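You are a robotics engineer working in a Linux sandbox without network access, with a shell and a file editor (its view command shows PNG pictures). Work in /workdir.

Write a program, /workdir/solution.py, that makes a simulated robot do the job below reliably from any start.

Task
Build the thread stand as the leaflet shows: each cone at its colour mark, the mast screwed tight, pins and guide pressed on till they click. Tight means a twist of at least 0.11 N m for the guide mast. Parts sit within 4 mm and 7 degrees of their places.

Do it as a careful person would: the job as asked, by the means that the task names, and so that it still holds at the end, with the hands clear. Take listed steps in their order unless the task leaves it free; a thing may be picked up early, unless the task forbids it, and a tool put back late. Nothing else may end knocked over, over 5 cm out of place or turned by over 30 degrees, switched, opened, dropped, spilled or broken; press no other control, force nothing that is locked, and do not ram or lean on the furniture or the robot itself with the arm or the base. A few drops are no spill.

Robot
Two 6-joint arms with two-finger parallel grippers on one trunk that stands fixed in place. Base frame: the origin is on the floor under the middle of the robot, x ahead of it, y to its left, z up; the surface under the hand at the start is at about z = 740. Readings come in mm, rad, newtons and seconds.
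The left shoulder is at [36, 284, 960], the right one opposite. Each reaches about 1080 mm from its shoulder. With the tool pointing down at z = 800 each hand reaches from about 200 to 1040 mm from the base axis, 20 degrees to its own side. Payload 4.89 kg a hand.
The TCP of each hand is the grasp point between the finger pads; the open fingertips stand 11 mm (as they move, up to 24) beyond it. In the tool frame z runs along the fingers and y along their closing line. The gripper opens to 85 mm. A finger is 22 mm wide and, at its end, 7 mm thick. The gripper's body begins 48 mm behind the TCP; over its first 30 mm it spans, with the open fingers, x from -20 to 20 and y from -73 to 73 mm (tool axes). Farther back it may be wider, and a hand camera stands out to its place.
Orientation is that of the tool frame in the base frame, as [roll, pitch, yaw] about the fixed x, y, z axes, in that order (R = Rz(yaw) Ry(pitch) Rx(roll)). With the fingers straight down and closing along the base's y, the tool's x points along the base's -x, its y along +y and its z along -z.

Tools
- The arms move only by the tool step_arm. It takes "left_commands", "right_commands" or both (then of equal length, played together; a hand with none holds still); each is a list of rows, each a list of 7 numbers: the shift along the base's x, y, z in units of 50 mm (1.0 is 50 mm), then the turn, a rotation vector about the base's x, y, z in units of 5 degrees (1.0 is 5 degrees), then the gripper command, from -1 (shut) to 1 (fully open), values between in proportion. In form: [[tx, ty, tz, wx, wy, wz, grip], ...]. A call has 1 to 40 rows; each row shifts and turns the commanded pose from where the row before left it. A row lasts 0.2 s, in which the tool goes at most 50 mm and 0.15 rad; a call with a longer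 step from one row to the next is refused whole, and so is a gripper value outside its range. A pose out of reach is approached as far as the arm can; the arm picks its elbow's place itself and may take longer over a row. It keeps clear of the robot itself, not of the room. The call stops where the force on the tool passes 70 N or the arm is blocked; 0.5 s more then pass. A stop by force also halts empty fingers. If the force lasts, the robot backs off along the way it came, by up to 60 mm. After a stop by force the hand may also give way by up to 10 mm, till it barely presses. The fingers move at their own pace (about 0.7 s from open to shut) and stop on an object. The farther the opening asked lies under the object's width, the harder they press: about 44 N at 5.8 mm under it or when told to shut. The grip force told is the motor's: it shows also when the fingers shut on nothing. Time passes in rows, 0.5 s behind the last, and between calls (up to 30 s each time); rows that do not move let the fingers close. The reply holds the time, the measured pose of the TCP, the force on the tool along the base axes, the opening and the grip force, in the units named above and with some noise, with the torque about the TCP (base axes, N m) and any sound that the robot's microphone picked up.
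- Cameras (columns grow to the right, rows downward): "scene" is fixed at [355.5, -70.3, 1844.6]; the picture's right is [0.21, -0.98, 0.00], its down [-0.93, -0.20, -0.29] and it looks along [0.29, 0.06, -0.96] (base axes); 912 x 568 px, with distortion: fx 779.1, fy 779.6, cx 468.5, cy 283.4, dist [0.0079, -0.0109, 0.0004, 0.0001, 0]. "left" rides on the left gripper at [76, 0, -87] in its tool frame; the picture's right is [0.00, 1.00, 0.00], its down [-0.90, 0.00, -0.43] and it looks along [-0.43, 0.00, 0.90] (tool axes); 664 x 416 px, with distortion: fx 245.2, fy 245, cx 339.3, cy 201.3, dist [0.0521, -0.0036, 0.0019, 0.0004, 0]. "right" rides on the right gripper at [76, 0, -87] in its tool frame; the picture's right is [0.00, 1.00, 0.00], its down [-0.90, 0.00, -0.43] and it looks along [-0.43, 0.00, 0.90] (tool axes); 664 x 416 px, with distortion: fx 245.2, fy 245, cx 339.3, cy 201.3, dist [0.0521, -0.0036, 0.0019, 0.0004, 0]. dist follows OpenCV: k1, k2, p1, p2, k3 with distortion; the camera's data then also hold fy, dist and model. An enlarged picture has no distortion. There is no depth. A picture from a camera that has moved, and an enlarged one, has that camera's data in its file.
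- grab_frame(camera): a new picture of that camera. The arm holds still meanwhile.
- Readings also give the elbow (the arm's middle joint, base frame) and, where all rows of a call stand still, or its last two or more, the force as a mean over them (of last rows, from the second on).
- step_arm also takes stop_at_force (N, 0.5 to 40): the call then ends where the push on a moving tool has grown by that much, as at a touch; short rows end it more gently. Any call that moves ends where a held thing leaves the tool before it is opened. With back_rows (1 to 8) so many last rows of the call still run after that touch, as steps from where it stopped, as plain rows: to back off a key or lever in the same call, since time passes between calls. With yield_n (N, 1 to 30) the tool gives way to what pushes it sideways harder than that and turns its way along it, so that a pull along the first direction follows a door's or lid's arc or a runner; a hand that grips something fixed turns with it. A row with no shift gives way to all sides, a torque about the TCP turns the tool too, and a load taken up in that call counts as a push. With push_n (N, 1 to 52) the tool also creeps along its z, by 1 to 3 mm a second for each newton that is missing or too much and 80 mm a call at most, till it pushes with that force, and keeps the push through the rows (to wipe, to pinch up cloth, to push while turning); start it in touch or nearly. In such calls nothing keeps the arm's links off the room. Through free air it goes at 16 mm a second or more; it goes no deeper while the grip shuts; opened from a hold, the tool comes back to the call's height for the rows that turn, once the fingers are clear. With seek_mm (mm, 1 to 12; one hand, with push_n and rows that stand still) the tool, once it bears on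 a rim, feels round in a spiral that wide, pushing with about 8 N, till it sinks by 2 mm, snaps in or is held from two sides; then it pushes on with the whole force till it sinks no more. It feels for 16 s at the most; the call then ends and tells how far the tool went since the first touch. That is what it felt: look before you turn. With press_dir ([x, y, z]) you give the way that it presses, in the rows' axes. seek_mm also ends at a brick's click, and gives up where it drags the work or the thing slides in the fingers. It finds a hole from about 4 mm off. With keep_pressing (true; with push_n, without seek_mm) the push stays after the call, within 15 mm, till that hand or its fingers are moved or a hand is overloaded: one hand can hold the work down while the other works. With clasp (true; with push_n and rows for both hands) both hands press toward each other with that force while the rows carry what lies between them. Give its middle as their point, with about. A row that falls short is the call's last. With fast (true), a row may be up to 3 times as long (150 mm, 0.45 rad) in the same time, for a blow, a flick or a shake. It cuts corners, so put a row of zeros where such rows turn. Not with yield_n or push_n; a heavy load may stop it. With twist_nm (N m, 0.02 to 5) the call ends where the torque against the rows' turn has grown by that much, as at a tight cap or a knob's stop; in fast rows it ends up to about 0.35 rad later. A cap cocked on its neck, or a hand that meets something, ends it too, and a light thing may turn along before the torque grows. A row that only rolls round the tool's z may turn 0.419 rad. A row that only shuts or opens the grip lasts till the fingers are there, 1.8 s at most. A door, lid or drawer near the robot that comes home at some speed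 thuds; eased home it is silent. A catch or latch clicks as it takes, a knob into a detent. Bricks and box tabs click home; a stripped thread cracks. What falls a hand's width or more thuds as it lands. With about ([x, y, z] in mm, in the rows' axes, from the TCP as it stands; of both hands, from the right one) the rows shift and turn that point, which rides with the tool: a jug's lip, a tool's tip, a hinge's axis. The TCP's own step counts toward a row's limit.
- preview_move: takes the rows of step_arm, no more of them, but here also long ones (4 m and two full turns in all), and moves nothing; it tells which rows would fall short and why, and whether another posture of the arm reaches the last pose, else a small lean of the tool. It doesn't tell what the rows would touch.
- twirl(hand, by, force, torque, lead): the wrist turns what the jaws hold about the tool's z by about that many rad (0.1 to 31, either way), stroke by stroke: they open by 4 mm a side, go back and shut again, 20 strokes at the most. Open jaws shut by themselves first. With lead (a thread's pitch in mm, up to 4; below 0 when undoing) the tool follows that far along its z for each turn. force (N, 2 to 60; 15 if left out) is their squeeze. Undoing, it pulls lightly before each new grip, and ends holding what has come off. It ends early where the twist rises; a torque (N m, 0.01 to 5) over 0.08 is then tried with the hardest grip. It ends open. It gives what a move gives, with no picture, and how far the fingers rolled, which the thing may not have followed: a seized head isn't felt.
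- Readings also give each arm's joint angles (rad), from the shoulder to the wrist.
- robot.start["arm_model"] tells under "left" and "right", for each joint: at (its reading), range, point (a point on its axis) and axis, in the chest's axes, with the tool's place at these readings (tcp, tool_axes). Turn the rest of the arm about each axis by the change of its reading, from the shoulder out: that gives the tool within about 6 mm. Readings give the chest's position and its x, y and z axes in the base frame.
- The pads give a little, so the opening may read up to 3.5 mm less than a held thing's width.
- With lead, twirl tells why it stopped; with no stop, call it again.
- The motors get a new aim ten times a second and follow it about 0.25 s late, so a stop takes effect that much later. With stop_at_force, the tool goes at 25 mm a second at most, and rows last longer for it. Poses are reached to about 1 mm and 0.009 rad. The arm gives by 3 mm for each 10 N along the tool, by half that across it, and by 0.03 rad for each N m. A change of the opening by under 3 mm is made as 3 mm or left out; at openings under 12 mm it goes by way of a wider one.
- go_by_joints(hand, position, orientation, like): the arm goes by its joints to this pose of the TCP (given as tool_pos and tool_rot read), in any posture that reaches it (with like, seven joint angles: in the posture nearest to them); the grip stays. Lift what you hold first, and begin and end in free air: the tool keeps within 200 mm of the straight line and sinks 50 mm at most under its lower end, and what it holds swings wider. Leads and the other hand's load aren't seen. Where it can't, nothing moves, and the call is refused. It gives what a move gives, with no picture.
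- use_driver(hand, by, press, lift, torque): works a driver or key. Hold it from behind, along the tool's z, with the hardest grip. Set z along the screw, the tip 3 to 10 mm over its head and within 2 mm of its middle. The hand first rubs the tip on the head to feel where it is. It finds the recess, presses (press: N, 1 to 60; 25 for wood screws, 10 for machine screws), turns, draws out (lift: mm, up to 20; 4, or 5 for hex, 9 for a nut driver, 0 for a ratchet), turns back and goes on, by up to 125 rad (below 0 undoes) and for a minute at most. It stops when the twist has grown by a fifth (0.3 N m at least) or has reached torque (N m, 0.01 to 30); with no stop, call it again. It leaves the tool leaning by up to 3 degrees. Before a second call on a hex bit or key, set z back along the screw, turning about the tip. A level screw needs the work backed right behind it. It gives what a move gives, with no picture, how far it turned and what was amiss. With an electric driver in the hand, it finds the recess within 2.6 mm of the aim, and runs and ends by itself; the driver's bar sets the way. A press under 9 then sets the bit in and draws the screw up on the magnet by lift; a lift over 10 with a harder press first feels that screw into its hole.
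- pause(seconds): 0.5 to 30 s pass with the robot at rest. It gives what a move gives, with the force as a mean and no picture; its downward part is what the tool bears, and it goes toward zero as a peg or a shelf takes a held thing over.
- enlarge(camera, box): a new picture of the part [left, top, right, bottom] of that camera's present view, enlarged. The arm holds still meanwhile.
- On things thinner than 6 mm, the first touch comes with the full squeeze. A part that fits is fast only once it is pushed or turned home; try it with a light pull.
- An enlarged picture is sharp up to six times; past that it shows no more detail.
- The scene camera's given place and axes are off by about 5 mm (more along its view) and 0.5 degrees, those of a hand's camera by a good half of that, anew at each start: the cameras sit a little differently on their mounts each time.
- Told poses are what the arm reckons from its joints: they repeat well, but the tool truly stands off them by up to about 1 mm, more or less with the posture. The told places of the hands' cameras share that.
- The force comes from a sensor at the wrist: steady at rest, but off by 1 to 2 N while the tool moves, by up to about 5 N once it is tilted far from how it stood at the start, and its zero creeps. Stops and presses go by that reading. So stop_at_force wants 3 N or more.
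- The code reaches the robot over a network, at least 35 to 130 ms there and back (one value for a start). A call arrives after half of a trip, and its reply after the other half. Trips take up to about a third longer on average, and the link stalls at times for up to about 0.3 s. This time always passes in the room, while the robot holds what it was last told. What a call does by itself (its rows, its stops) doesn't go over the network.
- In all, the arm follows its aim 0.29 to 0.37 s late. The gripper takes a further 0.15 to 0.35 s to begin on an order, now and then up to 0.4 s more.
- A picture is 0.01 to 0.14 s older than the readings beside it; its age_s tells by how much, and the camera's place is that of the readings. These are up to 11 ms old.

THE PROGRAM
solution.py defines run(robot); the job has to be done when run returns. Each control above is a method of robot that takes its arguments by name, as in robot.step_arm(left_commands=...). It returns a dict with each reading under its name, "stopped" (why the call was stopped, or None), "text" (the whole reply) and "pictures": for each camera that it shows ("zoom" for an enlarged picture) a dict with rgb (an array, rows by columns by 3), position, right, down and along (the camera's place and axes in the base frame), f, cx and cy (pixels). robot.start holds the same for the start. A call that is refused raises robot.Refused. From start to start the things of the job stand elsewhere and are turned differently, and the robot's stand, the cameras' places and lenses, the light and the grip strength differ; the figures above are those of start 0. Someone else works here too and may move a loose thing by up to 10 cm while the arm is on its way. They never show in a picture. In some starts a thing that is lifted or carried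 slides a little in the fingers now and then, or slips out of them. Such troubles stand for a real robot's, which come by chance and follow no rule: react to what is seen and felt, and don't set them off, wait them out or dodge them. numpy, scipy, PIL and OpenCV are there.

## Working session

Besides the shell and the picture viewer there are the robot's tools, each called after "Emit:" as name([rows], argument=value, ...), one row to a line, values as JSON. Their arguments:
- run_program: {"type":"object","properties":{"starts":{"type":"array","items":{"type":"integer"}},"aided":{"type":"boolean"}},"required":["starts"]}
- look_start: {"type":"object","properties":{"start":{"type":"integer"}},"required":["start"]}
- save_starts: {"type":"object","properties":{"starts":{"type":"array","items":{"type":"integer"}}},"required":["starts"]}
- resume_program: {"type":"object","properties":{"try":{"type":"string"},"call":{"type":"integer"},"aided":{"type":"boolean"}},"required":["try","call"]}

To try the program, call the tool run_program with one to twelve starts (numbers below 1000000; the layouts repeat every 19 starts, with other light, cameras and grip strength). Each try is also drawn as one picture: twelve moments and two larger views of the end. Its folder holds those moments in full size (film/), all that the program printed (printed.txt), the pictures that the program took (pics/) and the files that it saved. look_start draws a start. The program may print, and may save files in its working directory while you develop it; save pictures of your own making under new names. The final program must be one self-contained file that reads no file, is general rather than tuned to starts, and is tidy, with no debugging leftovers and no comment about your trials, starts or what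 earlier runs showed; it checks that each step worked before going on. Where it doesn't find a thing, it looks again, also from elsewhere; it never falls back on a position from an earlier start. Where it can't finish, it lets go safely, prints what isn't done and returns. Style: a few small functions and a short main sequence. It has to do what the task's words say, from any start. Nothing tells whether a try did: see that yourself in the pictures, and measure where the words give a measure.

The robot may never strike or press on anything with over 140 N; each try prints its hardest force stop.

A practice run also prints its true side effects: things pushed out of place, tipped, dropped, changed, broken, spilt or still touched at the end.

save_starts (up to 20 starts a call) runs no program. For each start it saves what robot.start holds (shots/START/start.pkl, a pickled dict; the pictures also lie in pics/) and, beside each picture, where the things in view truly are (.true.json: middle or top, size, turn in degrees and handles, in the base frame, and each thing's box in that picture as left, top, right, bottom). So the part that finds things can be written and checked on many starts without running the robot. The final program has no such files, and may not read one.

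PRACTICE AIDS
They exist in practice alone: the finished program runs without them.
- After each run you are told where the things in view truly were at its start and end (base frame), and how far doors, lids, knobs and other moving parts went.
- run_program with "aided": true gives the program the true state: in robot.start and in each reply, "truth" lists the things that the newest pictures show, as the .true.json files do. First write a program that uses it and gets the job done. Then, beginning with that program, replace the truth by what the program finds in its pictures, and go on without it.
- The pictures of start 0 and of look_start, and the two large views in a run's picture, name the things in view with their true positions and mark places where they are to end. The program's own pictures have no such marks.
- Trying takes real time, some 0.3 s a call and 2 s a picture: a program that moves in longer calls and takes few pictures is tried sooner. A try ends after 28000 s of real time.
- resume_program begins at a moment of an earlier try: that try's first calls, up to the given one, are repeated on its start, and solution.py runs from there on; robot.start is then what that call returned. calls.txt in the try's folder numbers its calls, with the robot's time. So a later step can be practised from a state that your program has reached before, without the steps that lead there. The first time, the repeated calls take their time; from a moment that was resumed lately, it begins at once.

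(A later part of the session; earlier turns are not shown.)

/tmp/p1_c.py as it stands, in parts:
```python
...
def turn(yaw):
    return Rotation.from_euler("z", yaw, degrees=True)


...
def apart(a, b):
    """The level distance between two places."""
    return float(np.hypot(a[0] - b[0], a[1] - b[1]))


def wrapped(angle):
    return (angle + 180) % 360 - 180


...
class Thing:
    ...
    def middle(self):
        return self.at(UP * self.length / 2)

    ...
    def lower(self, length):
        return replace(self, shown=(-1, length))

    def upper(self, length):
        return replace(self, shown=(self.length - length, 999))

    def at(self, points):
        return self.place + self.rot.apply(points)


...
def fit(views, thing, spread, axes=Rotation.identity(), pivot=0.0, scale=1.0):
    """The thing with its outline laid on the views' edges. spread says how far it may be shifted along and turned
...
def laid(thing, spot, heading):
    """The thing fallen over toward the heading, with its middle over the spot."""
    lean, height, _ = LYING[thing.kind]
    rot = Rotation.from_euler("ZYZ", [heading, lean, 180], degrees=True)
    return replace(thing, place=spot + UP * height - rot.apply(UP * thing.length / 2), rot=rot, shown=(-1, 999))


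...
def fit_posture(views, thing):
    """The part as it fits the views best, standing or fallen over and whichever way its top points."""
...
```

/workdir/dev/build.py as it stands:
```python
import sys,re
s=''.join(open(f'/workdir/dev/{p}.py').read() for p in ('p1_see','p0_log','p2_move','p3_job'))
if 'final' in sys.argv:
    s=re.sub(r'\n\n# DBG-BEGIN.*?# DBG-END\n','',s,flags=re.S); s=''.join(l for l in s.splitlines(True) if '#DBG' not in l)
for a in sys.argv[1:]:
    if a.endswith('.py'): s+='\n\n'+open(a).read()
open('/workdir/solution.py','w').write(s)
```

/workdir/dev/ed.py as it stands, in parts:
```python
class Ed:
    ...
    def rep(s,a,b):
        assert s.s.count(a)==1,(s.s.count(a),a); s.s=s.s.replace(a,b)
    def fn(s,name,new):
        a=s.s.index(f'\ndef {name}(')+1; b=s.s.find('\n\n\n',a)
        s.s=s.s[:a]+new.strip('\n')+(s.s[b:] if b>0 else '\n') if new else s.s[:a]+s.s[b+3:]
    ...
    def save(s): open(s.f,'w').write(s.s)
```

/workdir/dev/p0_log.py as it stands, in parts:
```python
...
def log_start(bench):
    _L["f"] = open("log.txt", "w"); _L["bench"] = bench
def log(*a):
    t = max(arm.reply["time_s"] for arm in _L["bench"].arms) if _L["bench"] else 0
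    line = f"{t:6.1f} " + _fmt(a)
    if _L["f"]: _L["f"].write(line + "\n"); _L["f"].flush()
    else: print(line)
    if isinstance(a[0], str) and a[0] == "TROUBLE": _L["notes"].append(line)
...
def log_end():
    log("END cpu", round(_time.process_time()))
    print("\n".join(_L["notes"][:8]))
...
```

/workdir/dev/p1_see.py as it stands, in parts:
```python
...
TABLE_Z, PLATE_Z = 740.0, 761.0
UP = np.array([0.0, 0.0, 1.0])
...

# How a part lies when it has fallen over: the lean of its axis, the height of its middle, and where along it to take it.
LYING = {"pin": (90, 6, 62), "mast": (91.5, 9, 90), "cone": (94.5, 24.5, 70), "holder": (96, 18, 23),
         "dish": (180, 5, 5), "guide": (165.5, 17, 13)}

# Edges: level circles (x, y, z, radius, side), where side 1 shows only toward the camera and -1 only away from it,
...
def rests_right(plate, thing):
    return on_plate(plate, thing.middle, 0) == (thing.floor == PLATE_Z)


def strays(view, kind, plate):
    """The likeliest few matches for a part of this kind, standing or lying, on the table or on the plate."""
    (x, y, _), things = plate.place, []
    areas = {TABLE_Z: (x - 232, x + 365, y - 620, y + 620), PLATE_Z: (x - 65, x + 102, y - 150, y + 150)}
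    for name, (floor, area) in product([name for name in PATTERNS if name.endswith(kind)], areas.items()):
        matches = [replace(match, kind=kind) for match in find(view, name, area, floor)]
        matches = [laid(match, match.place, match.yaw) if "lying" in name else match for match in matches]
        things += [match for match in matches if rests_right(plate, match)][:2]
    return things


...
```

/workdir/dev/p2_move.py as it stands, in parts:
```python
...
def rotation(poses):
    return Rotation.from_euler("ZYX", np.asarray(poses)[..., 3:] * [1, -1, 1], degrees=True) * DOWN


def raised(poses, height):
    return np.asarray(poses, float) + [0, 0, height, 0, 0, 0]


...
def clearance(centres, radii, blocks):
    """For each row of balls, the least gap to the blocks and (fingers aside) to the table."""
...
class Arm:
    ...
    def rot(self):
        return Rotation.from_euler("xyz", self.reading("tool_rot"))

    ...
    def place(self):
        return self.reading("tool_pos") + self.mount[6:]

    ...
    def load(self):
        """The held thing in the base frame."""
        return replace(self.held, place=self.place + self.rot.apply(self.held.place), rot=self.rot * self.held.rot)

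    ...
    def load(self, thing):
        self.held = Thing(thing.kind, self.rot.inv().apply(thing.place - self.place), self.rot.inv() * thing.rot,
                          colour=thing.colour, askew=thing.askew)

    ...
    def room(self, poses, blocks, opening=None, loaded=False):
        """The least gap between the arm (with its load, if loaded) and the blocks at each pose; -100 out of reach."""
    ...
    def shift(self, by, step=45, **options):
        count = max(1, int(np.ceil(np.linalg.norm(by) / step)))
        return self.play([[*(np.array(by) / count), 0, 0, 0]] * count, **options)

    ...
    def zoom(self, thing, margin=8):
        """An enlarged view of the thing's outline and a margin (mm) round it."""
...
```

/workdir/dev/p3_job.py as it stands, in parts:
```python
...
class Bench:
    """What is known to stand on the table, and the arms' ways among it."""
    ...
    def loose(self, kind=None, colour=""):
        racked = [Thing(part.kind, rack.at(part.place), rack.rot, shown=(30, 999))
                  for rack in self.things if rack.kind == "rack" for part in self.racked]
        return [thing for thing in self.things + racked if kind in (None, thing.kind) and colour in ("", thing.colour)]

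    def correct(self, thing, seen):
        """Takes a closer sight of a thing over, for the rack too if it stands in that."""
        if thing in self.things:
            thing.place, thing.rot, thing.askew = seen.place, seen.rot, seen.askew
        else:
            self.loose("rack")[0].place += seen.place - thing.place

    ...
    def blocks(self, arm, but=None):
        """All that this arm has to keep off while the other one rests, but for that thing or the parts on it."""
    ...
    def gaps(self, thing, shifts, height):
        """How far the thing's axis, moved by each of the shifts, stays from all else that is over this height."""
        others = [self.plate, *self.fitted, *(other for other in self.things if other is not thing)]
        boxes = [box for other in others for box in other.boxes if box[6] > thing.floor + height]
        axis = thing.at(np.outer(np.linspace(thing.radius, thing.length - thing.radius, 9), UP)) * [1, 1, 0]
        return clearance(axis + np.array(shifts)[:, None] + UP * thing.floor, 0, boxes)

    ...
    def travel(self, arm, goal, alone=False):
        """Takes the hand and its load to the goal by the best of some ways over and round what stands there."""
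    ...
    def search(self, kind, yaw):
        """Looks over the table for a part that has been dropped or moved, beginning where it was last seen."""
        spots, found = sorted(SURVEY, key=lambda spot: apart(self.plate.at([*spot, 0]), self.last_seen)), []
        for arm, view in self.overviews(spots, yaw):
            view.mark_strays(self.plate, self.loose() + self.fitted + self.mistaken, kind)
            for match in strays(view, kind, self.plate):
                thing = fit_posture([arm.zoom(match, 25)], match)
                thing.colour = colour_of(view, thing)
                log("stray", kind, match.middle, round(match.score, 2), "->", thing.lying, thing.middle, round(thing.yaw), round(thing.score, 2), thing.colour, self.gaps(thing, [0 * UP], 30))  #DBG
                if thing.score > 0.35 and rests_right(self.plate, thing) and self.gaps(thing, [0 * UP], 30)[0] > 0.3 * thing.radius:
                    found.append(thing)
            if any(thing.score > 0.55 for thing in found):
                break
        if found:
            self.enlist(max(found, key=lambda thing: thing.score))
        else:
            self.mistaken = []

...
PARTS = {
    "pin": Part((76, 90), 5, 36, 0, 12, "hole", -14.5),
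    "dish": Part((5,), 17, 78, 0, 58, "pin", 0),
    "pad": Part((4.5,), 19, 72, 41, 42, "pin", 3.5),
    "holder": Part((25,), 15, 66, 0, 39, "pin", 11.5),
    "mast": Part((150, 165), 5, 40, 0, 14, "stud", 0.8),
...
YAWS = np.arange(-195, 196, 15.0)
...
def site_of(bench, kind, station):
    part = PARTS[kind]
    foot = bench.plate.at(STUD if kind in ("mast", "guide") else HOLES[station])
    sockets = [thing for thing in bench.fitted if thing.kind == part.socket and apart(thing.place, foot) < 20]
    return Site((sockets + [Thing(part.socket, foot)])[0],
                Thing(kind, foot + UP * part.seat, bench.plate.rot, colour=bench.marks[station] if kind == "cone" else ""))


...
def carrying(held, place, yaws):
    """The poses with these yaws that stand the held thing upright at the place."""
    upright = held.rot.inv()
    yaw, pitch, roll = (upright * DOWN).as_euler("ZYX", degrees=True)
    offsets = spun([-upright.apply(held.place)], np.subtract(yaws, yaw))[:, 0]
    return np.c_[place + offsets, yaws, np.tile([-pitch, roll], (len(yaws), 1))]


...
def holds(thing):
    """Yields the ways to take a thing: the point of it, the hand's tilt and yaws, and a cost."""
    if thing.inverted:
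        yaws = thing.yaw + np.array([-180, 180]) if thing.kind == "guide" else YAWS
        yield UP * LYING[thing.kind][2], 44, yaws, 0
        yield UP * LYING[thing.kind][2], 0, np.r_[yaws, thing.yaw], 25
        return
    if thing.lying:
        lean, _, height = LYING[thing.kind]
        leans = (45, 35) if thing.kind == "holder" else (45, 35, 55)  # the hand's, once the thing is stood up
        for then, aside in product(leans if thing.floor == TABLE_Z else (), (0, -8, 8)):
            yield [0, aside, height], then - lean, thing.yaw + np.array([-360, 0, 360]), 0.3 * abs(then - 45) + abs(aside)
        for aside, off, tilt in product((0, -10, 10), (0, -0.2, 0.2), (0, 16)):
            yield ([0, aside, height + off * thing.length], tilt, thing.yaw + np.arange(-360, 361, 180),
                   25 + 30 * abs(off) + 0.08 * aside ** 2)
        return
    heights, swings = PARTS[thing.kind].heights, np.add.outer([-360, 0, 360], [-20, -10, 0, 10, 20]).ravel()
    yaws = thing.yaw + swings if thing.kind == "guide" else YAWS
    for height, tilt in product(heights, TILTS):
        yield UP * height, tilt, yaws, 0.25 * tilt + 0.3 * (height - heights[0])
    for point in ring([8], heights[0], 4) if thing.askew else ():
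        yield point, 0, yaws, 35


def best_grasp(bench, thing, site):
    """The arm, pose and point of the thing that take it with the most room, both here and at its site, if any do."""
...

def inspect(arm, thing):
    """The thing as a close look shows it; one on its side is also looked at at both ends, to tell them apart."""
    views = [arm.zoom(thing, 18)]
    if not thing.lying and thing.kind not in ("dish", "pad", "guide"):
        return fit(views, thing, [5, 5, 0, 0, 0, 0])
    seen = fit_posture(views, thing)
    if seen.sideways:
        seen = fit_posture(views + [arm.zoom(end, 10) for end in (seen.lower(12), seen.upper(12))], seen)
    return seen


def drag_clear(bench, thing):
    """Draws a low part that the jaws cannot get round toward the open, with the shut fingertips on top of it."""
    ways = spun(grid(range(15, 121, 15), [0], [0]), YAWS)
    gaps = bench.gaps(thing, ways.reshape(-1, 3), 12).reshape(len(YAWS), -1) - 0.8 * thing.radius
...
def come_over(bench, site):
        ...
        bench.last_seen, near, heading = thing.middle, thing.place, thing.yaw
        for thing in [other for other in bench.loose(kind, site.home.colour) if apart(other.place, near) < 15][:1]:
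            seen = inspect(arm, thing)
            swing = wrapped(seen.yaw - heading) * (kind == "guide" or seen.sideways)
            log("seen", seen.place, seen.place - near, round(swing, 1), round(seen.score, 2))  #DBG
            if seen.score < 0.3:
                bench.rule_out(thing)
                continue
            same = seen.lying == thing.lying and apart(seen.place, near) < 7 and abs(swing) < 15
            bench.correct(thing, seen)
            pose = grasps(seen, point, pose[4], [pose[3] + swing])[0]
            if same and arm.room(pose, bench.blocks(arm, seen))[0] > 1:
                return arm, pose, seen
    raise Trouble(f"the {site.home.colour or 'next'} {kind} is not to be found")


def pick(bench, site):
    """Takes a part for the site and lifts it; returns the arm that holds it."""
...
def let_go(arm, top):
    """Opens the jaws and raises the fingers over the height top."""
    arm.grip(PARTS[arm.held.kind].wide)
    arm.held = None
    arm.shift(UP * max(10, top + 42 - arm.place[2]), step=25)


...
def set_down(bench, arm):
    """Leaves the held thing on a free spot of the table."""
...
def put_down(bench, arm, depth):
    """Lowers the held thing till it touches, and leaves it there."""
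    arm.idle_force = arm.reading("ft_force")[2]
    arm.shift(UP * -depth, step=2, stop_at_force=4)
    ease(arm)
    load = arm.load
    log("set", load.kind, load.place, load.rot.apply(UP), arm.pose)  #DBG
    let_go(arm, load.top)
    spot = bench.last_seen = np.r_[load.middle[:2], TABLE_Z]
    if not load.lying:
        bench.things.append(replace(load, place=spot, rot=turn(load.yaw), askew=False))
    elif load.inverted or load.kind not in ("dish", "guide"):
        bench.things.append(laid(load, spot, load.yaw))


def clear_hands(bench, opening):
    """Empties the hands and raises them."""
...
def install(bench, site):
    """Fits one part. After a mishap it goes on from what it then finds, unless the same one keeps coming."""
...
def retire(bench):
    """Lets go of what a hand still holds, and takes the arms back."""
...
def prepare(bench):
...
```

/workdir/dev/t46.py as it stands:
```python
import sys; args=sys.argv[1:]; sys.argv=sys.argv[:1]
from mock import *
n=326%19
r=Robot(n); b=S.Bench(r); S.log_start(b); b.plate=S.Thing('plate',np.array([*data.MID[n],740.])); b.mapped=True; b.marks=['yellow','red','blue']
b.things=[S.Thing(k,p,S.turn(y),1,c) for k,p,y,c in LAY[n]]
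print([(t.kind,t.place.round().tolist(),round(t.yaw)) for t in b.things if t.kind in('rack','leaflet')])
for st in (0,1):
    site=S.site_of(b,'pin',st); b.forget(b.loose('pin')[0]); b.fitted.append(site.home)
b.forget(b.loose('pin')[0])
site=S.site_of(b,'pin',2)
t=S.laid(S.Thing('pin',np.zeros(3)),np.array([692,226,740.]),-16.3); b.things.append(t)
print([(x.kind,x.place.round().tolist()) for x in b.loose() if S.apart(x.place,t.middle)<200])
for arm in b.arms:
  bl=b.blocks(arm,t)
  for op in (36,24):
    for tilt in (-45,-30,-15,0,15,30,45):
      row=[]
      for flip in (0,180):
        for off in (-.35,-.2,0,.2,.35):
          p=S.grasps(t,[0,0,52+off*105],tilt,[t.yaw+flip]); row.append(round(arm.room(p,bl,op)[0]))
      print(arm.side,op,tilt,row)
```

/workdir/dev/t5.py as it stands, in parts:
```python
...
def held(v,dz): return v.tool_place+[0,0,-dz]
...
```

View /workdir/runs/028_start326/film.png

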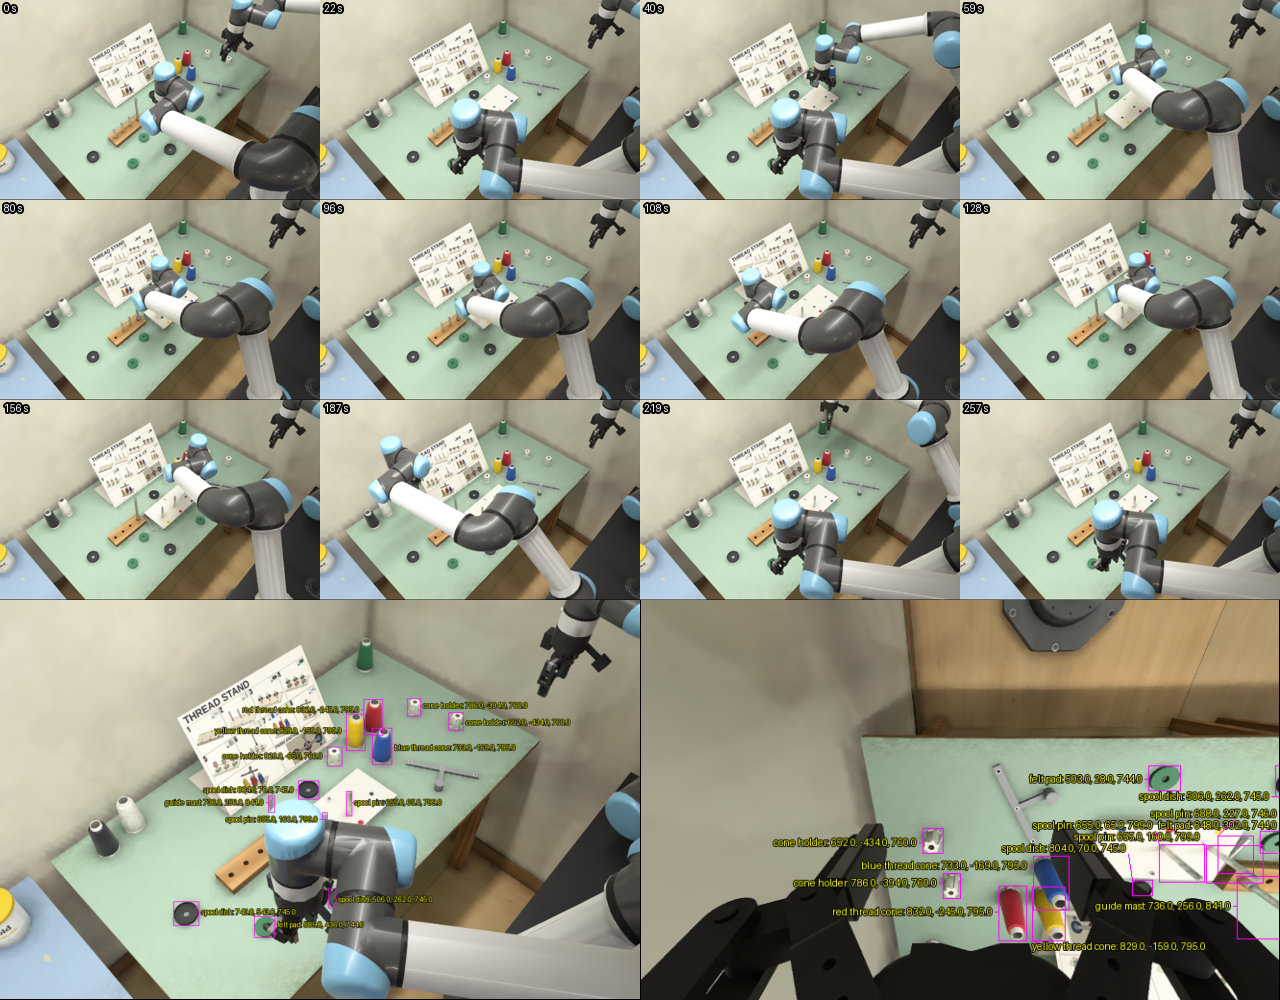

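```bash
cd /workdir/dev; cat ed.py; grep -n "LYING\|\.wide\|askew\|\.gaps(" p1_see.py p2_move.py p3_job.py | cut -c1-170
```

```text
class Ed:
    def __init__(s,f): s.f=f; s.s=open(f).read()
    def rep(s,a,b):
        assert s.s.count(a)==1,(s.s.count(a),a); s.s=s.s.replace(a,b)
    def fn(s,name,new):
        a=s.s.index(f'\ndef {name}(')+1; b=s.s.find('\n\n\n',a)
        s.s=s.s[:a]+new.strip('\n')+(s.s[b:] if b>0 else '\n') if new else s.s[:a]+s.s[b+3:]
    def meth(s,name,new):
        a=s.s.index(f'\n    def {name}(')+1; b=min(x for x in (s.s.find('\n\n    def ',a),s.s.find('\n\n    @',a),s.s.find('\n\n\n',a),len(s.s)) if x>0)
        s.s=s.s[:a]+new.strip('\n')+s.s[b:]
    def save(s): open(s.f,'w').write(s.s)
p1_see.py:53:    askew: bool = False  # propped up on something
p1_see.py:116:        return self.lying or self.askew or self.floor == PLATE_Z
p1_see.py:208:LYING = {"pin": (90, 6, 62), "mast": (91.5, 9, 90), "cone": (94.5, 24.5, 70), "holder": (96, 18, 23),
p1_see.py:478:    lean, height, _ = LYING[thing.kind]
p1_see.py:491:    return replace(flat, place=flat.place + (best.middle - flat.middle) * [1, 1, 0], score=best.score - 0.1, askew=True)
p1_see.py:497:    thing, level = replace(thing, askew=False), [6, 6, 0, 0, 0, 2.5 * (thing.kind == "guide")]
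p2_move.py:89:                          colour=thing.colour, askew=thing.askew)
p3_job.py:33:            thing.place, thing.rot, thing.askew = seen.place, seen.rot, seen.askew
p3_job.py:187:                log("stray", kind, match.middle, round(match.score, 2), "->", thing.lying, thing.middle, round(thing.yaw), round(thing.score, 2), thing.colo
p3_job.py:188:                if thing.score > 0.35 and rests_right(self.plate, thing) and self.gaps(thing, [0 * UP], 30)[0] > 0.3 * thing.radius:
p3_job.py:326:    room = arm.room(carrying(held, np.r_[site.entry[:2], site.release], yaws), bench.blocks(arm, site.socket), PARTS[held.kind].wide)
p3_job.py:335:        yield UP * LYING[thing.kind][2], 44, yaws, 0
p3_job.py:336:        yield UP * LYING[thing.kind][2], 0, np.r_[yaws, thing.yaw], 25
p3_job.py:339:        lean, _, height = LYING[thing.kind]
p3_job.py:351:    for point in ring([8], heights[0], 4) if thing.askew else ():
p3_job.py:363:        room = np.min([arm.room(poses, blocks[arm], opening) for opening in (part.wide, part.width)], 0)
p3_job.py:397:    gaps = bench.gaps(thing, ways.reshape(-1, 3), 12).reshape(len(YAWS), -1) - 0.8 * thing.radius
p3_job.py:452:        arm.jaws = PARTS[kind].wide
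p3_job.py:638:    arm.grip(PARTS[arm.held.kind].wide)
p3_job.py:752:        room = np.min([arm.room(pose + shifts, blocks, PARTS[arm.held.kind].wide, loaded) for pose, loaded in checks], 0)
p3_job.py:771:        bench.things.append(replace(load, place=spot, rot=turn(load.yaw), askew=False))
p3_job.py:793:                clear_hands(bench, PARTS[site.home.kind].wide)
p3_job.py:799:                if arm.load.lying or arm.load.askew and not levelled:
```

```bash
cd /workdir/dev; cat > e6.py <<'E'
from ed import Ed
e=Ed('p1_see.py')
e.rep('''# How a part lies when it has fallen over: the lean of its axis, the height of its middle, and where along it to take it.
LYING = {"pin": (90, 6, 62), "mast": (91.5, 9, 90), "cone": (94.5, 24.5, 70), "holder": (96, 18, 23),
         "dish": (180, 5, 5), "guide": (165.5, 17, 13)}''',
'''# How a part lies when it has fallen over: the lean of its axis, the height of its middle,
# and where along it the jaws may take it, the best first.
LYING = {"pin": (90, 6, 62, 45, 80, 30, 92, 15), "mast": (91.5, 9, 90, 72, 58, 110, 130), "cone": (94.5, 24.5, 70, 48, 92),
         "holder": (96, 18, 23, 15, 31), "dish": (180, 5, 5), "guide": (165.5, 17, 13)}''')
e.rep("lean, height, _ = LYING[thing.kind]","lean, height, *_ = LYING[thing.kind]")
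e.rep("areas = {TABLE_Z: (x - 232, x + 365, y - 620, y + 620)","areas = {TABLE_Z: (x - 215, x + 365, y - 605, y + 605)")
e.save()
e=Ed('p3_job.py')
e.rep('''        """How far the thing's axis, moved by each of the shifts, stays from all else that is over this height."""''',
'''        """How far points along the thing, moved by each of the shifts, stay from all else that is over this height."""''')
e.rep("return clearance(axis + np.array(shifts)[:, None] + UP * thing.floor, 0, boxes)",
      "return clearance(np.add(shifts, UP * thing.floor)[..., None, None, :] + axis[:, None], 0, boxes)")
e.rep("thing.colour, self.gaps(thing, [0 * UP], 30))  #DBG","thing.colour, np.median(self.gaps(thing, 0 * UP, 30)).round())  #DBG")
e.rep('''                if thing.score > 0.35 and rests_right(self.plate, thing) and self.gaps(thing, [0 * UP], 30)[0] > 0.3 * thing.radius:
''','''                free = np.median(self.gaps(thing, 0 * UP, 30)) > 0.3 * thing.radius
                if thing.score > 0.35 and rests_right(self.plate, thing) and free:
''')
e.rep("gaps = bench.gaps(thing, ways.reshape(-1, 3), 12).reshape(len(YAWS), -1) - 0.8 * thing.radius",
      "gaps = bench.gaps(thing, ways, 12).min(-1) - 0.8 * thing.radius")
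e.rep('''        lean, _, height = LYING[thing.kind]
''','''        lean, _, height, *others = LYING[thing.kind]
''')
e.rep("product(leans if thing.floor == TABLE_Z else (), (0, -8, 8))","product(leans if thing.floor == TABLE_Z and not thing.askew else (), (0, -8, 8))")
e.rep('''        for aside, off, tilt in product((0, -10, 10), (0, -0.2, 0.2), (0, 16)):
            yield ([0, aside, height + off * thing.length], tilt, thing.yaw + np.arange(-360, 361, 180),
                   25 + 30 * abs(off) + 0.08 * aside ** 2)
''','''        for aside, other, tilt in product((0, -10, 10), (height, *others), (0, 16)):
            cost = 25 + 30 * abs(other - height) / thing.length + 0.08 * aside ** 2
            yield [0, aside, other], tilt, thing.yaw + np.arange(-360, 361, 180), cost
''')
e.save()
E
python3 e6.py; grep -n "aside" p3_job.py
```

```text
342:        for then, aside in product(leans if thing.floor == TABLE_Z and not thing.askew else (), (0, -8, 8)):
343:            yield [0, aside, height], then - lean, thing.yaw + np.array([-360, 0, 360]), 0.3 * abs(then - 45) + abs(aside)
344:        for aside, other, tilt in product((0, -10, 10), (height, *others), (0, 16)):
345:            cost = 25 + 30 * abs(other - height) / thing.length + 0.08 * aside ** 2
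346:            yield [0, aside, other], tilt, thing.yaw + np.arange(-360, 361, 180), cost
```

```bash
cd /workdir/dev; cat > e6.py <<'E'
from ed import Ed
e=Ed('p3_job.py')
e.fn('inspect','''
def inspect(arm, thing):
    """The thing as a close look shows it; one on its side is also looked at at both ends, to tell them apart."""
    views = [arm.zoom(thing, 18)]
    if not thing.lying and thing.kind not in ("dish", "pad", "guide"):
        return fit(views, thing, [5, 5, 0, 0, 0, 0])
    if thing.sideways and thing.askew:
        seen = fit(views, thing, [2, 4, 8, 0, 6, 300 / thing.length], turn(thing.yaw), thing.length / 2)
        return laid(seen, np.r_[seen.middle[:2], thing.floor], seen.yaw)
    seen = fit_posture(views, thing)
    if seen.sideways:
        seen = fit_posture(views + [arm.zoom(end, 10) for end in (seen.lower(12), seen.upper(12))], seen)
    return seen
''')
e.rep('''            same = seen.lying == thing.lying and apart(seen.place, near) < 7 and abs(swing) < 15
            bench.correct(thing, seen)
''','''            same = seen.lying == thing.lying and apart(seen.place, near) < 7 and abs(swing) < 15
            bench.correct(thing, seen)
            if thing.sideways and not thing.askew and (bench.gaps(thing, 0 * UP, 5).min() < 0.5 * thing.radius or yaw < 0 and not same):
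                thing.askew, same = True, False
''')
e.rep("bench.things.append(laid(load, spot, load.yaw))","bench.things.append(laid(replace(load, askew=False), spot, load.yaw))")
e.save()
E
python3 e6.py; python3 build.py; cat >> t46.py <<'E'
print(S.best_grasp(b,t,site)); print(open('log.txt').read())
E
python3 t46.py | tail -3; cat x6.py
```

```text
[<solution.Arm object at 0x7fcd14938590>, array([656.01, 236.53, 764.92, -16.30,   0.00,   0.00]), [0, 0, 15]]
   0.0 grasp pin left [656.01 236.53 764.92 -16.30  0.00  0.00] -17

def run(robot):
    bench = Bench(robot); log_start(bench)
    rg = np.random.default_rng(int(abs(robot.start["left_tool_pos"][0]) * 10))
    prepare(bench)
    g = globals(); holds0, grasps0, rest0, appr0 = holds, grasps, resting_poses, best_approach
    def invert(site):
        def h(thing):
            yield UP * PARTS[thing.kind].heights[0], 44, (thing.yaw + np.array([-180, 180]) if thing.kind == "guide" else YAWS), 0
        def r(arm, place, side):
            pose = np.r_[place, 100 * side, -68, 0]
            return [raised(pose, -rotation(pose).apply(arm.held.skin)[:, 2].min())]
        part = PARTS[site.home.kind]; depth = part.depth
        g["holds"], g["resting_poses"], g["best_approach"], part.depth = h, r, (lambda *a: (20, 0)), 8.5
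        try:
            arm = pick(bench, site); bench.setbacks = 12; before = list(bench.things); set_down(bench, arm); bench.things = before
        finally:
            g["holds"], g["resting_poses"], g["best_approach"], part.depth = holds0, rest0, appr0, depth
    def lean(site):
        arm = pick(bench, site); off = rg.uniform(3, 16)
        spots = [[-55 - off, y, 26] for y in (-47, 47)] + [[x, s * (140 + off), 26] for x in (-20, 50) for s in (-1, 1)] + [[92 + off, y, 26] for y in (-70, 70)]
        for i in rg.permutation(len(spots)):
            P = carrying(arm.held, bench.plate.at(spots[i]), YAWS[8:-8]); room = arm.room(P, bench.blocks(arm), PARTS[arm.held.kind].wide, True)
            if room.max() > 2.5:
                bench.travel(arm, raised(P[room.argmax()], 60)); arm.shift(UP * -60, step=10, stop_at_force=6)
                log("DROPPED lean", spots[i]); bench.last_seen = arm.place; let_go(arm, 800); return
        set_down(bench, arm)
    for kind, station in STEPS:
        if kind in ("holder", "cone") or (kind, station) == ("pad", 2): continue
        site = site_of(bench, kind, station); log("==", (kind, station))
        try:
            try:
                if (kind, station) in (("dish", 0), ("dish", 2), ("guide", 1)): invert(site); log("DROPPED inverted")
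                if (kind, station) in (("dish", 1), ("pad", 0), ("pad", 1)): lean(site)
            except Trouble as t:
                log("harness", t); clear_hands(bench, 70)
            install(bench, site)
        except Trouble as t:
            log("TROUBLE", "GAVE UP", t)
            try: clear_hands(bench, 70)
            except Trouble: break
    retire(bench); log_end()
```

```bash
cd /workdir/dev; cat > x9.py <<'E'
def run(robot):
    bench = Bench(robot); log_start(bench)
    rg = np.random.default_rng(int(abs(robot.start["left_tool_pos"][0]) * 10))
    prepare(bench)
    PARTS["holder"].seat = 0; PARTS["cone"].seat = 0.5
    def topple(site):
        arm = pick(bench, site); held = arm.held; L = held.length
        edges = [(bench.plate.at([-55, y, 0]), 0) for y in (-130, -47, 47, 130)] + [(bench.plate.at([92, y, 0]), 180) for y in (-120, -47, 47, 120)]
        edges += [(bench.plate.at([x, s * 140, 0]), -90 * s) for x in (-35, 40, 75) for s in (-1, 1)]
        for rack in bench.loose("rack"): edges += [(rack.at([x, 35 * s, 0]), rack.yaw - 90 * s) for x in (-80, 0) for s in (-1, 1)]
        if held.kind == "mast": edges += [(leaf.at([0, y, 0]), leaf.yaw) for leaf in bench.loose("leaflet") for y in range(-150, 151, 30)]
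        for _ in range(400):
            edge, inward = edges[rg.integers(len(edges))]; heading = inward + rg.uniform(-45, 45)
            foot = edge - turn(heading).apply([rg.uniform(0.5, 0.85) * L, 0, 0]) + UP * (held.radius * 0.6 + 2)
            if foot[0] < bench.plate.place[0] - 150: continue
            sign = rg.choice([-1, 1])
            pose = carrying(held, foot, [0])[0]; pose[4] += sign * (40 if held.kind == "cone" else 25)
            top = rotation(pose).apply(held.rot.apply(UP)); pose[3] = wrapped(heading - np.degrees(np.arctan2(top[1], top[0])))
            pose[:3] = foot - rotation(pose).apply(held.place)
            if min(arm.room(raised(pose, h), bench.blocks(arm), PARTS[held.kind].wide)[0] for h in (0, 30, 60, 120)) > 8 and clearance(foot[None, None], 0, bench.blocks(arm))[0] > held.radius + 4:
                bench.travel(arm, raised(pose, 60)); arm.shift(UP * -60, step=10, stop_at_force=6)
                log("DROPPED topple", held.kind, foot, round(heading)); bench.last_seen = arm.place; let_go(arm, 850); return
        set_down(bench, arm)
    for kind, station in [("pin", 0), ("pin", 1), ("pin", 2), ("holder", 1), ("mast", 1), ("cone", 1)]:
        site = site_of(bench, kind, station); log("==", (kind, station))
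        try:
            try:
                if kind != "holder" and (kind, station) != ("pin", 0): topple(site)
            except Trouble as t:
                log("harness", t); clear_hands(bench, 70)
            install(bench, site)
        except Trouble as t:
            log("TROUBLE", "GAVE UP", t)
            try: clear_hands(bench, 70)
            except Trouble: break
    retire(bench); log_end()
E
python3 build.py; python3 mock.py 0 3; python3 t22.py 120 pin,holder,mast,cone; python3 build.py x9.py
```

```text
0 sim 434 calls 213 cpu 4 ['4', '4'] pinL0:39 pinL0:38 pinL16:33 disL0:40 disL0:39 disL0:39 padL0:40 padL0:40 padL0:40 holR0:37 holR0:40 holR0:40 masR8:38 conR0:39 conR0:39 conR0:38 guiR0:40
    ['mast right [0.00 0.00 0.00] [0.00 0.00 0.00] 1.0']

3 sim 442 calls 214 cpu 4 ['4', '4'] pinL0:39 pinL0:38 pinL16:33 disL0:38 disL0:39 disL0:39 padL0:40 padL0:40 padL0:40 holL8:36 holR8:33 holR16:34 masL0:37 conR0:36 conR0:39 conR0:38 guiR0:36
    ['mast left [0.00 0.00 0.00] [0.00 0.00 0.00] 1.0']
Counter({('mast', 'ok', 2): 18, ('cone', 'ok', 2): 18, ('pin', 'ok', 3): 15, ('holder', 'ok', 3): 14, ('pin', 'ok', 2): 14, ('holder', 'ok', 2): 13, ('cone', 'ok', 3): 10, ('mast', 'ok', 3): 9, ('cone', 'ok', 5): 2, ('mast', 'ok', 5): 1, ('mast', 'no clear way', 6): 1, ('mast', 'no clear way', 5): 1, ('holder', 'the next holder is not to be found', 24): 1, ('holder', 'ok', 6): 1, ('holder', 'ok', 5): 1, ('pin', 'ok', 4): 1})
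mast ok ('-46', '-46', '0', '-46') 8 [-70.0, -58.0, 0.0] 91 [] 10
mast no clear way ('16', '-46', '0', '0') 1 [157.0, 6.0, 0.0] 78 ['no clear way'] 14
mast ok ('-46', '0', '8') 8 [-156.0, 160.0, 0.0] 121 ['no clear way'] 22
mast no clear way ('-46', '8', '0', '0') 1 [-87.0, -36.0, 0.0] 102 ['no clear way'] 30
mast ok ('-46', '0', '0') 2 [-108.0, 153.0, 0.0] -131 ['no clear way'] 38
cone ok ('0', '0', '16', '-49') 12 [58.0, 73.0, 21.0] -98 [] 39
holder the next holder is n ('-51', '-51', '-51', '-51') 12 [180.0, -39.0, 0.0] -142 ['the next holder is not to be found'] 45
holder ok ('-51', '-51', '-51', '16') 0 [46.0, -258.0, 0.0] 56 [] 49
holder ok ('-51', '-51', '16', '-51') 8 [118.0, -158.0, 0.0] -142 [] 53
pin ok ('-45', '16', '-45', '0') 12 [84.0, -287.0, 0.0] 78 [] 72
cone ok ('-39', '-39', '-39', '-39') 5 [118.0, -384.0, 0.0] -152 ['no clear way'] 111
```

Emit:
run_program(starts=[330,331,332,333], aided=true)

```text
start 330: the program ran to its end; ended at 1216 s after 928 calls; force stops 0; side effects: none; picture: runs/030_start330/film.png
truly, at the start (base frame, mm): spool dish middle [640.0, 225.0, 745.0], turned 35.0 degrees; felt pad middle [758.0, 377.0, 744.0], turned 73.0 degrees; cone holder middle [495.0, -208.0, 760.0], turned 28.0 degrees; yellow thread cone middle [826.0, -348.0, 795.0], turned 2.0 degrees; spool dish middle [620.0, 133.0, 745.0], turned 73.0 degrees; felt pad middle [487.0, -29.0, 744.0], turned 96.0 degrees; cone holder middle [644.0, -402.0, 760.0], turned -26.0 degrees; red thread cone middle [903.0, -462.0, 795.0], turned -20.0 degrees; spool dish middle [505.0, 366.0, 745.0], turned 114.0 degrees; felt pad middle [481.0, 84.0, 744.0], turned 69.0 degrees; cone holder middle [663.0, -274.0, 760.0], turned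 109.0 degrees; blue thread cone middle [734.0, -369.0, 795.0], turned 7.0 degrees; spool pin middle [797.0, 294.0, 798.0], turned -81.0 degrees; spool pin middle [804.0, 247.0, 798.0], turned -81.0 degrees; spool pin middle [811.0, 199.0, 798.0], turned -81.0 degrees; guide mast middle [820.0, 146.0, 841.0], turned -81.0 degrees
truly, at the end (base frame, mm): spool dish middle [640.0, 225.0, 745.0], turned 35.0 degrees; felt pad middle [758.0, 377.0, 744.0], turned 73.0 degrees; cone holder middle [495.0, -208.0, 760.0], turned 28.0 degrees; yellow thread cone middle [826.0, -348.0, 795.0], turned 2.0 degrees; spool dish middle [604.0, 138.0, 745.0], turned 74.0 degrees; felt pad middle [487.0, -29.0, 744.0], turned 96.0 degrees; cone holder middle [644.0, -402.0, 760.0], turned -26.0 degrees; red thread cone middle [656.0, -86.0, 816.0], turned 135.0 degrees; spool dish middle [505.0, 366.0, 745.0], turned 114.0 degrees; felt pad middle [481.0, 84.0, 744.0], turned 69.0 degrees; blue thread cone middle [734.0, -369.0, 795.0], turned 7.0 degrees; spool pin middle [655.0, 10.0, 799.0], turned -21.0 degrees; spool pin middle [655.0, -85.0, 799.0], turned 105.0 degrees; spool pin middle [655.0, -180.0, 799.0], turned 142.0 degrees; guide mast middle [840.0, 240.0, 773.0], turned -46.0 degrees; thread guide middle [504.0, -408.0, 753.0], turned -87.0 degrees
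 498.2 TROUBLE the mast is not in the jaws
 627.6 TROUBLE the mast is not in the jaws
 839.8 TROUBLE the mast is not in the jaws
 966.7 TROUBLE the mast is not in the jaws
 966.7 TROUBLE GAVE UP the mast is not in the jaws
1057.8 TROUBLE the cone is not in the jaws

start 331: the program ran to its end; ended at 592 s after 356 calls; force stops 0; side effects: none; picture: runs/030_start331/film.png
truly, at the start (base frame, mm): spool dish middle [730.0, 297.0, 745.0], turned -46.0 degrees; felt pad middle [631.0, 286.0, 744.0], turned -82.0 degrees; cone holder middle [842.0, -134.0, 760.0], turned -7.0 degrees; yellow thread cone middle [788.0, -424.0, 795.0], turned 93.0 degrees; spool dish middle [865.0, -57.0, 745.0], turned 164.0 degrees; felt pad middle [638.0, 419.0, 744.0], turned 133.0 degrees; cone holder middle [714.0, -330.0, 760.0], turned -77.0 degrees; red thread cone middle [878.0, -476.0, 795.0], turned 91.0 degrees; spool dish middle [854.0, 396.0, 745.0], turned -59.0 degrees; felt pad middle [668.0, 107.0, 744.0], turned 86.0 degrees; cone holder middle [882.0, -209.0, 760.0], turned 98.0 degrees; blue thread cone middle [856.0, -292.0, 795.0], turned -102.0 degrees; spool pin middle [827.0, 256.0, 798.0], turned -88.0 degrees; spool pin middle [829.0, 208.0, 798.0], turned -88.0 degrees; spool pin middle [831.0, 160.0, 798.0], turned -88.0 degrees; guide mast middle [833.0, 106.0, 841.0], turned -88.0 degrees
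truly, at the end (base frame, mm): spool dish middle [730.0, 297.0, 745.0], turned -46.0 degrees; felt pad middle [631.0, 286.0, 744.0], turned -82.0 degrees; yellow thread cone middle [788.0, -424.0, 795.0], turned 93.0 degrees; spool dish middle [865.0, -57.0, 745.0], turned 164.0 degrees; felt pad middle [638.0, 419.0, 744.0], turned 133.0 degrees; cone holder middle [714.0, -330.0, 760.0], turned -77.0 degrees; red thread cone middle [705.0, -86.0, 816.0], turned 91.0 degrees; spool dish middle [854.0, 396.0, 745.0], turned -59.0 degrees; felt pad middle [668.0, 107.0, 744.0], turned 86.0 degrees; cone holder middle [882.0, -209.0, 760.0], turned 98.0 degrees; blue thread cone middle [856.0, -292.0, 795.0], turned -102.0 degrees; spool pin middle [705.0, 10.0, 799.0], turned -29.0 degrees; spool pin middle [834.0, -102.0, 758.0], turned -75.0 degrees; spool pin middle [829.0, 160.0, 798.0], turned -98.0 degrees; guide mast middle [777.0, -85.0, 856.0], turned -134.0 degrees; thread guide middle [561.0, -291.0, 753.0], turned -98.0 degrees
 205.4 TROUBLE no arm can get at the pin
 209.6 TROUBLE no arm can get at the pin
 211.4 TROUBLE no arm can get at the pin
 213.2 TROUBLE no arm can get at the pin
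 213.2 TROUBLE GAVE UP no arm can get at the pin
 213.2 TROUBLE no arm can get at the pin
 215.6 TROUBLE no arm can get at the pin
 217.4 TROUBLE no arm can get at the pin

start 332: the program ran to its end; ended at 554 s after 313 calls; force stops 0; side effects: none; picture: runs/030_start332/film.png
truly, at the start (base frame, mm): spool dish middle [868.0, -31.0, 745.0], turned 167.0 degrees; felt pad middle [623.0, 62.0, 744.0], turned 22.0 degrees; cone holder middle [742.0, -344.0, 760.0], turned -55.0 degrees; yellow thread cone middle [858.0, -391.0, 795.0], turned -117.0 degrees; spool dish middle [758.0, 309.0, 745.0], turned -93.0 degrees; felt pad middle [574.0, -49.0, 744.0], turned 121.0 degrees; cone holder middle [570.0, -169.0, 760.0], turned -6.0 degrees; red thread cone middle [941.0, -519.0, 795.0], turned 67.0 degrees; spool dish middle [601.0, 160.0, 745.0], turned -178.0 degrees; felt pad middle [642.0, 365.0, 744.0], turned 70.0 degrees; cone holder middle [820.0, -473.0, 760.0], turned -104.0 degrees; blue thread cone middle [855.0, -272.0, 795.0], turned 83.0 degrees; spool pin middle [823.0, 234.0, 798.0], turned -91.0 degrees; spool pin middle [822.0, 186.0, 798.0], turned -91.0 degrees; spool pin middle [821.0, 138.0, 798.0], turned -91.0 degrees; guide mast middle [820.0, 84.0, 841.0], turned -91.0 degrees
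truly, at the end (base frame, mm): spool dish middle [868.0, -31.0, 745.0], turned 167.0 degrees; felt pad middle [623.0, 62.0, 744.0], turned 22.0 degrees; cone holder middle [744.0, -345.0, 760.0], turned -52.0 degrees; yellow thread cone middle [858.0, -391.0, 795.0], turned -117.0 degrees; spool dish middle [758.0, 309.0, 745.0], turned -93.0 degrees; felt pad middle [574.0, -49.0, 744.0], turned 121.0 degrees; cone holder middle [705.0, -135.0, 781.0], turned -8.0 degrees; red thread cone middle [704.0, -135.0, 816.0], turned -105.0 degrees; spool dish middle [601.0, 160.0, 745.0], turned -178.0 degrees; felt pad middle [642.0, 365.0, 744.0], turned 70.0 degrees; cone holder middle [820.0, -473.0, 760.0], turned -104.0 degrees; blue thread cone middle [855.0, -272.0, 795.0], turned 83.0 degrees; spool pin middle [705.0, -40.0, 799.0], turned -15.0 degrees; spool pin middle [786.0, 44.0, 746.0], turned -153.0 degrees; spool pin middle [821.0, 138.0, 798.0], turned -91.0 degrees; guide mast middle [777.0, -135.0, 856.0], turned -55.0 degrees
 126.7 TROUBLE no clear way
 132.8 TROUBLE no clear way
 134.9 TROUBLE no clear way
 137.1 TROUBLE no clear way
 137.1 TROUBLE GAVE UP no clear way
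 137.1 TROUBLE no clear way
 139.9 TROUBLE no clear way
 142.1 TROUBLE no clear way

start 333: the program ran to its end; ended at 762 s after 457 calls; force stops 0; side effects: none; picture: runs/030_start333/film.png
truly, at the start (base frame, mm): spool dish middle [563.0, -21.0, 745.0], turned 40.0 degrees; felt pad middle [573.0, 81.0, 744.0], turned 171.0 degrees; cone holder middle [586.0, -482.0, 760.0], turned -99.0 degrees; yellow thread cone middle [785.0, -349.0, 795.0], turned -94.0 degrees; spool dish middle [558.0, 418.0, 745.0], turned -136.0 degrees; felt pad middle [751.0, 469.0, 744.0], turned -102.0 degrees; cone holder middle [765.0, -452.0, 760.0], turned -24.0 degrees; red thread cone middle [853.0, -447.0, 795.0], turned -80.0 degrees; spool dish middle [743.0, 289.0, 745.0], turned 98.0 degrees; felt pad middle [510.0, 209.0, 744.0], turned 118.0 degrees; cone holder middle [830.0, -262.0, 760.0], turned 71.0 degrees; blue thread cone middle [735.0, -212.0, 795.0], turned -89.0 degrees; spool pin middle [867.0, 408.0, 798.0], turned -97.0 degrees; spool pin middle [861.0, 360.0, 798.0], turned -97.0 degrees; spool pin middle [856.0, 313.0, 798.0], turned -97.0 degrees; guide mast middle [850.0, 259.0, 841.0], turned -97.0 degrees
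truly, at the end (base frame, mm): spool dish middle [553.0, -46.0, 745.0], turned 46.0 degrees; felt pad middle [572.0, 81.0, 744.0], turned 172.0 degrees; cone holder middle [586.0, -482.0, 760.0], turned -99.0 degrees; yellow thread cone middle [785.0, -349.0, 795.0], turned -94.0 degrees; spool dish middle [558.0, 418.0, 745.0], turned -136.0 degrees; felt pad middle [751.0, 469.0, 744.0], turned -102.0 degrees; cone holder middle [765.0, -452.0, 760.0], turned -24.0 degrees; red thread cone middle [705.0, 14.0, 816.0], turned 13.0 degrees; spool dish middle [743.0, 289.0, 745.0], turned 98.0 degrees; felt pad middle [510.0, 209.0, 744.0], turned 118.0 degrees; blue thread cone middle [735.0, -212.0, 795.0], turned -89.0 degrees; spool pin middle [706.0, 110.0, 800.0], turned -11.0 degrees; spool pin middle [519.0, -119.0, 746.0], turned 19.0 degrees; spool pin middle [856.0, 313.0, 798.0], turned -97.0 degrees; guide mast middle [777.0, 15.0, 856.0], turned 18.0 degrees; thread guide middle [587.0, -296.0, 753.0], turned 70.0 degrees
 121.1 TROUBLE no arm can get at the pin
 124.4 TROUBLE no arm can get at the pin
 126.4 TROUBLE no arm can get at the pin
 128.2 TROUBLE no arm can get at the pin
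 128.2 TROUBLE GAVE UP no arm can get at the pin
 128.2 TROUBLE no arm can get at the pin
 130.8 TROUBLE no arm can get at the pin
 132.8 TROUBLE no arm can get at the pin
```

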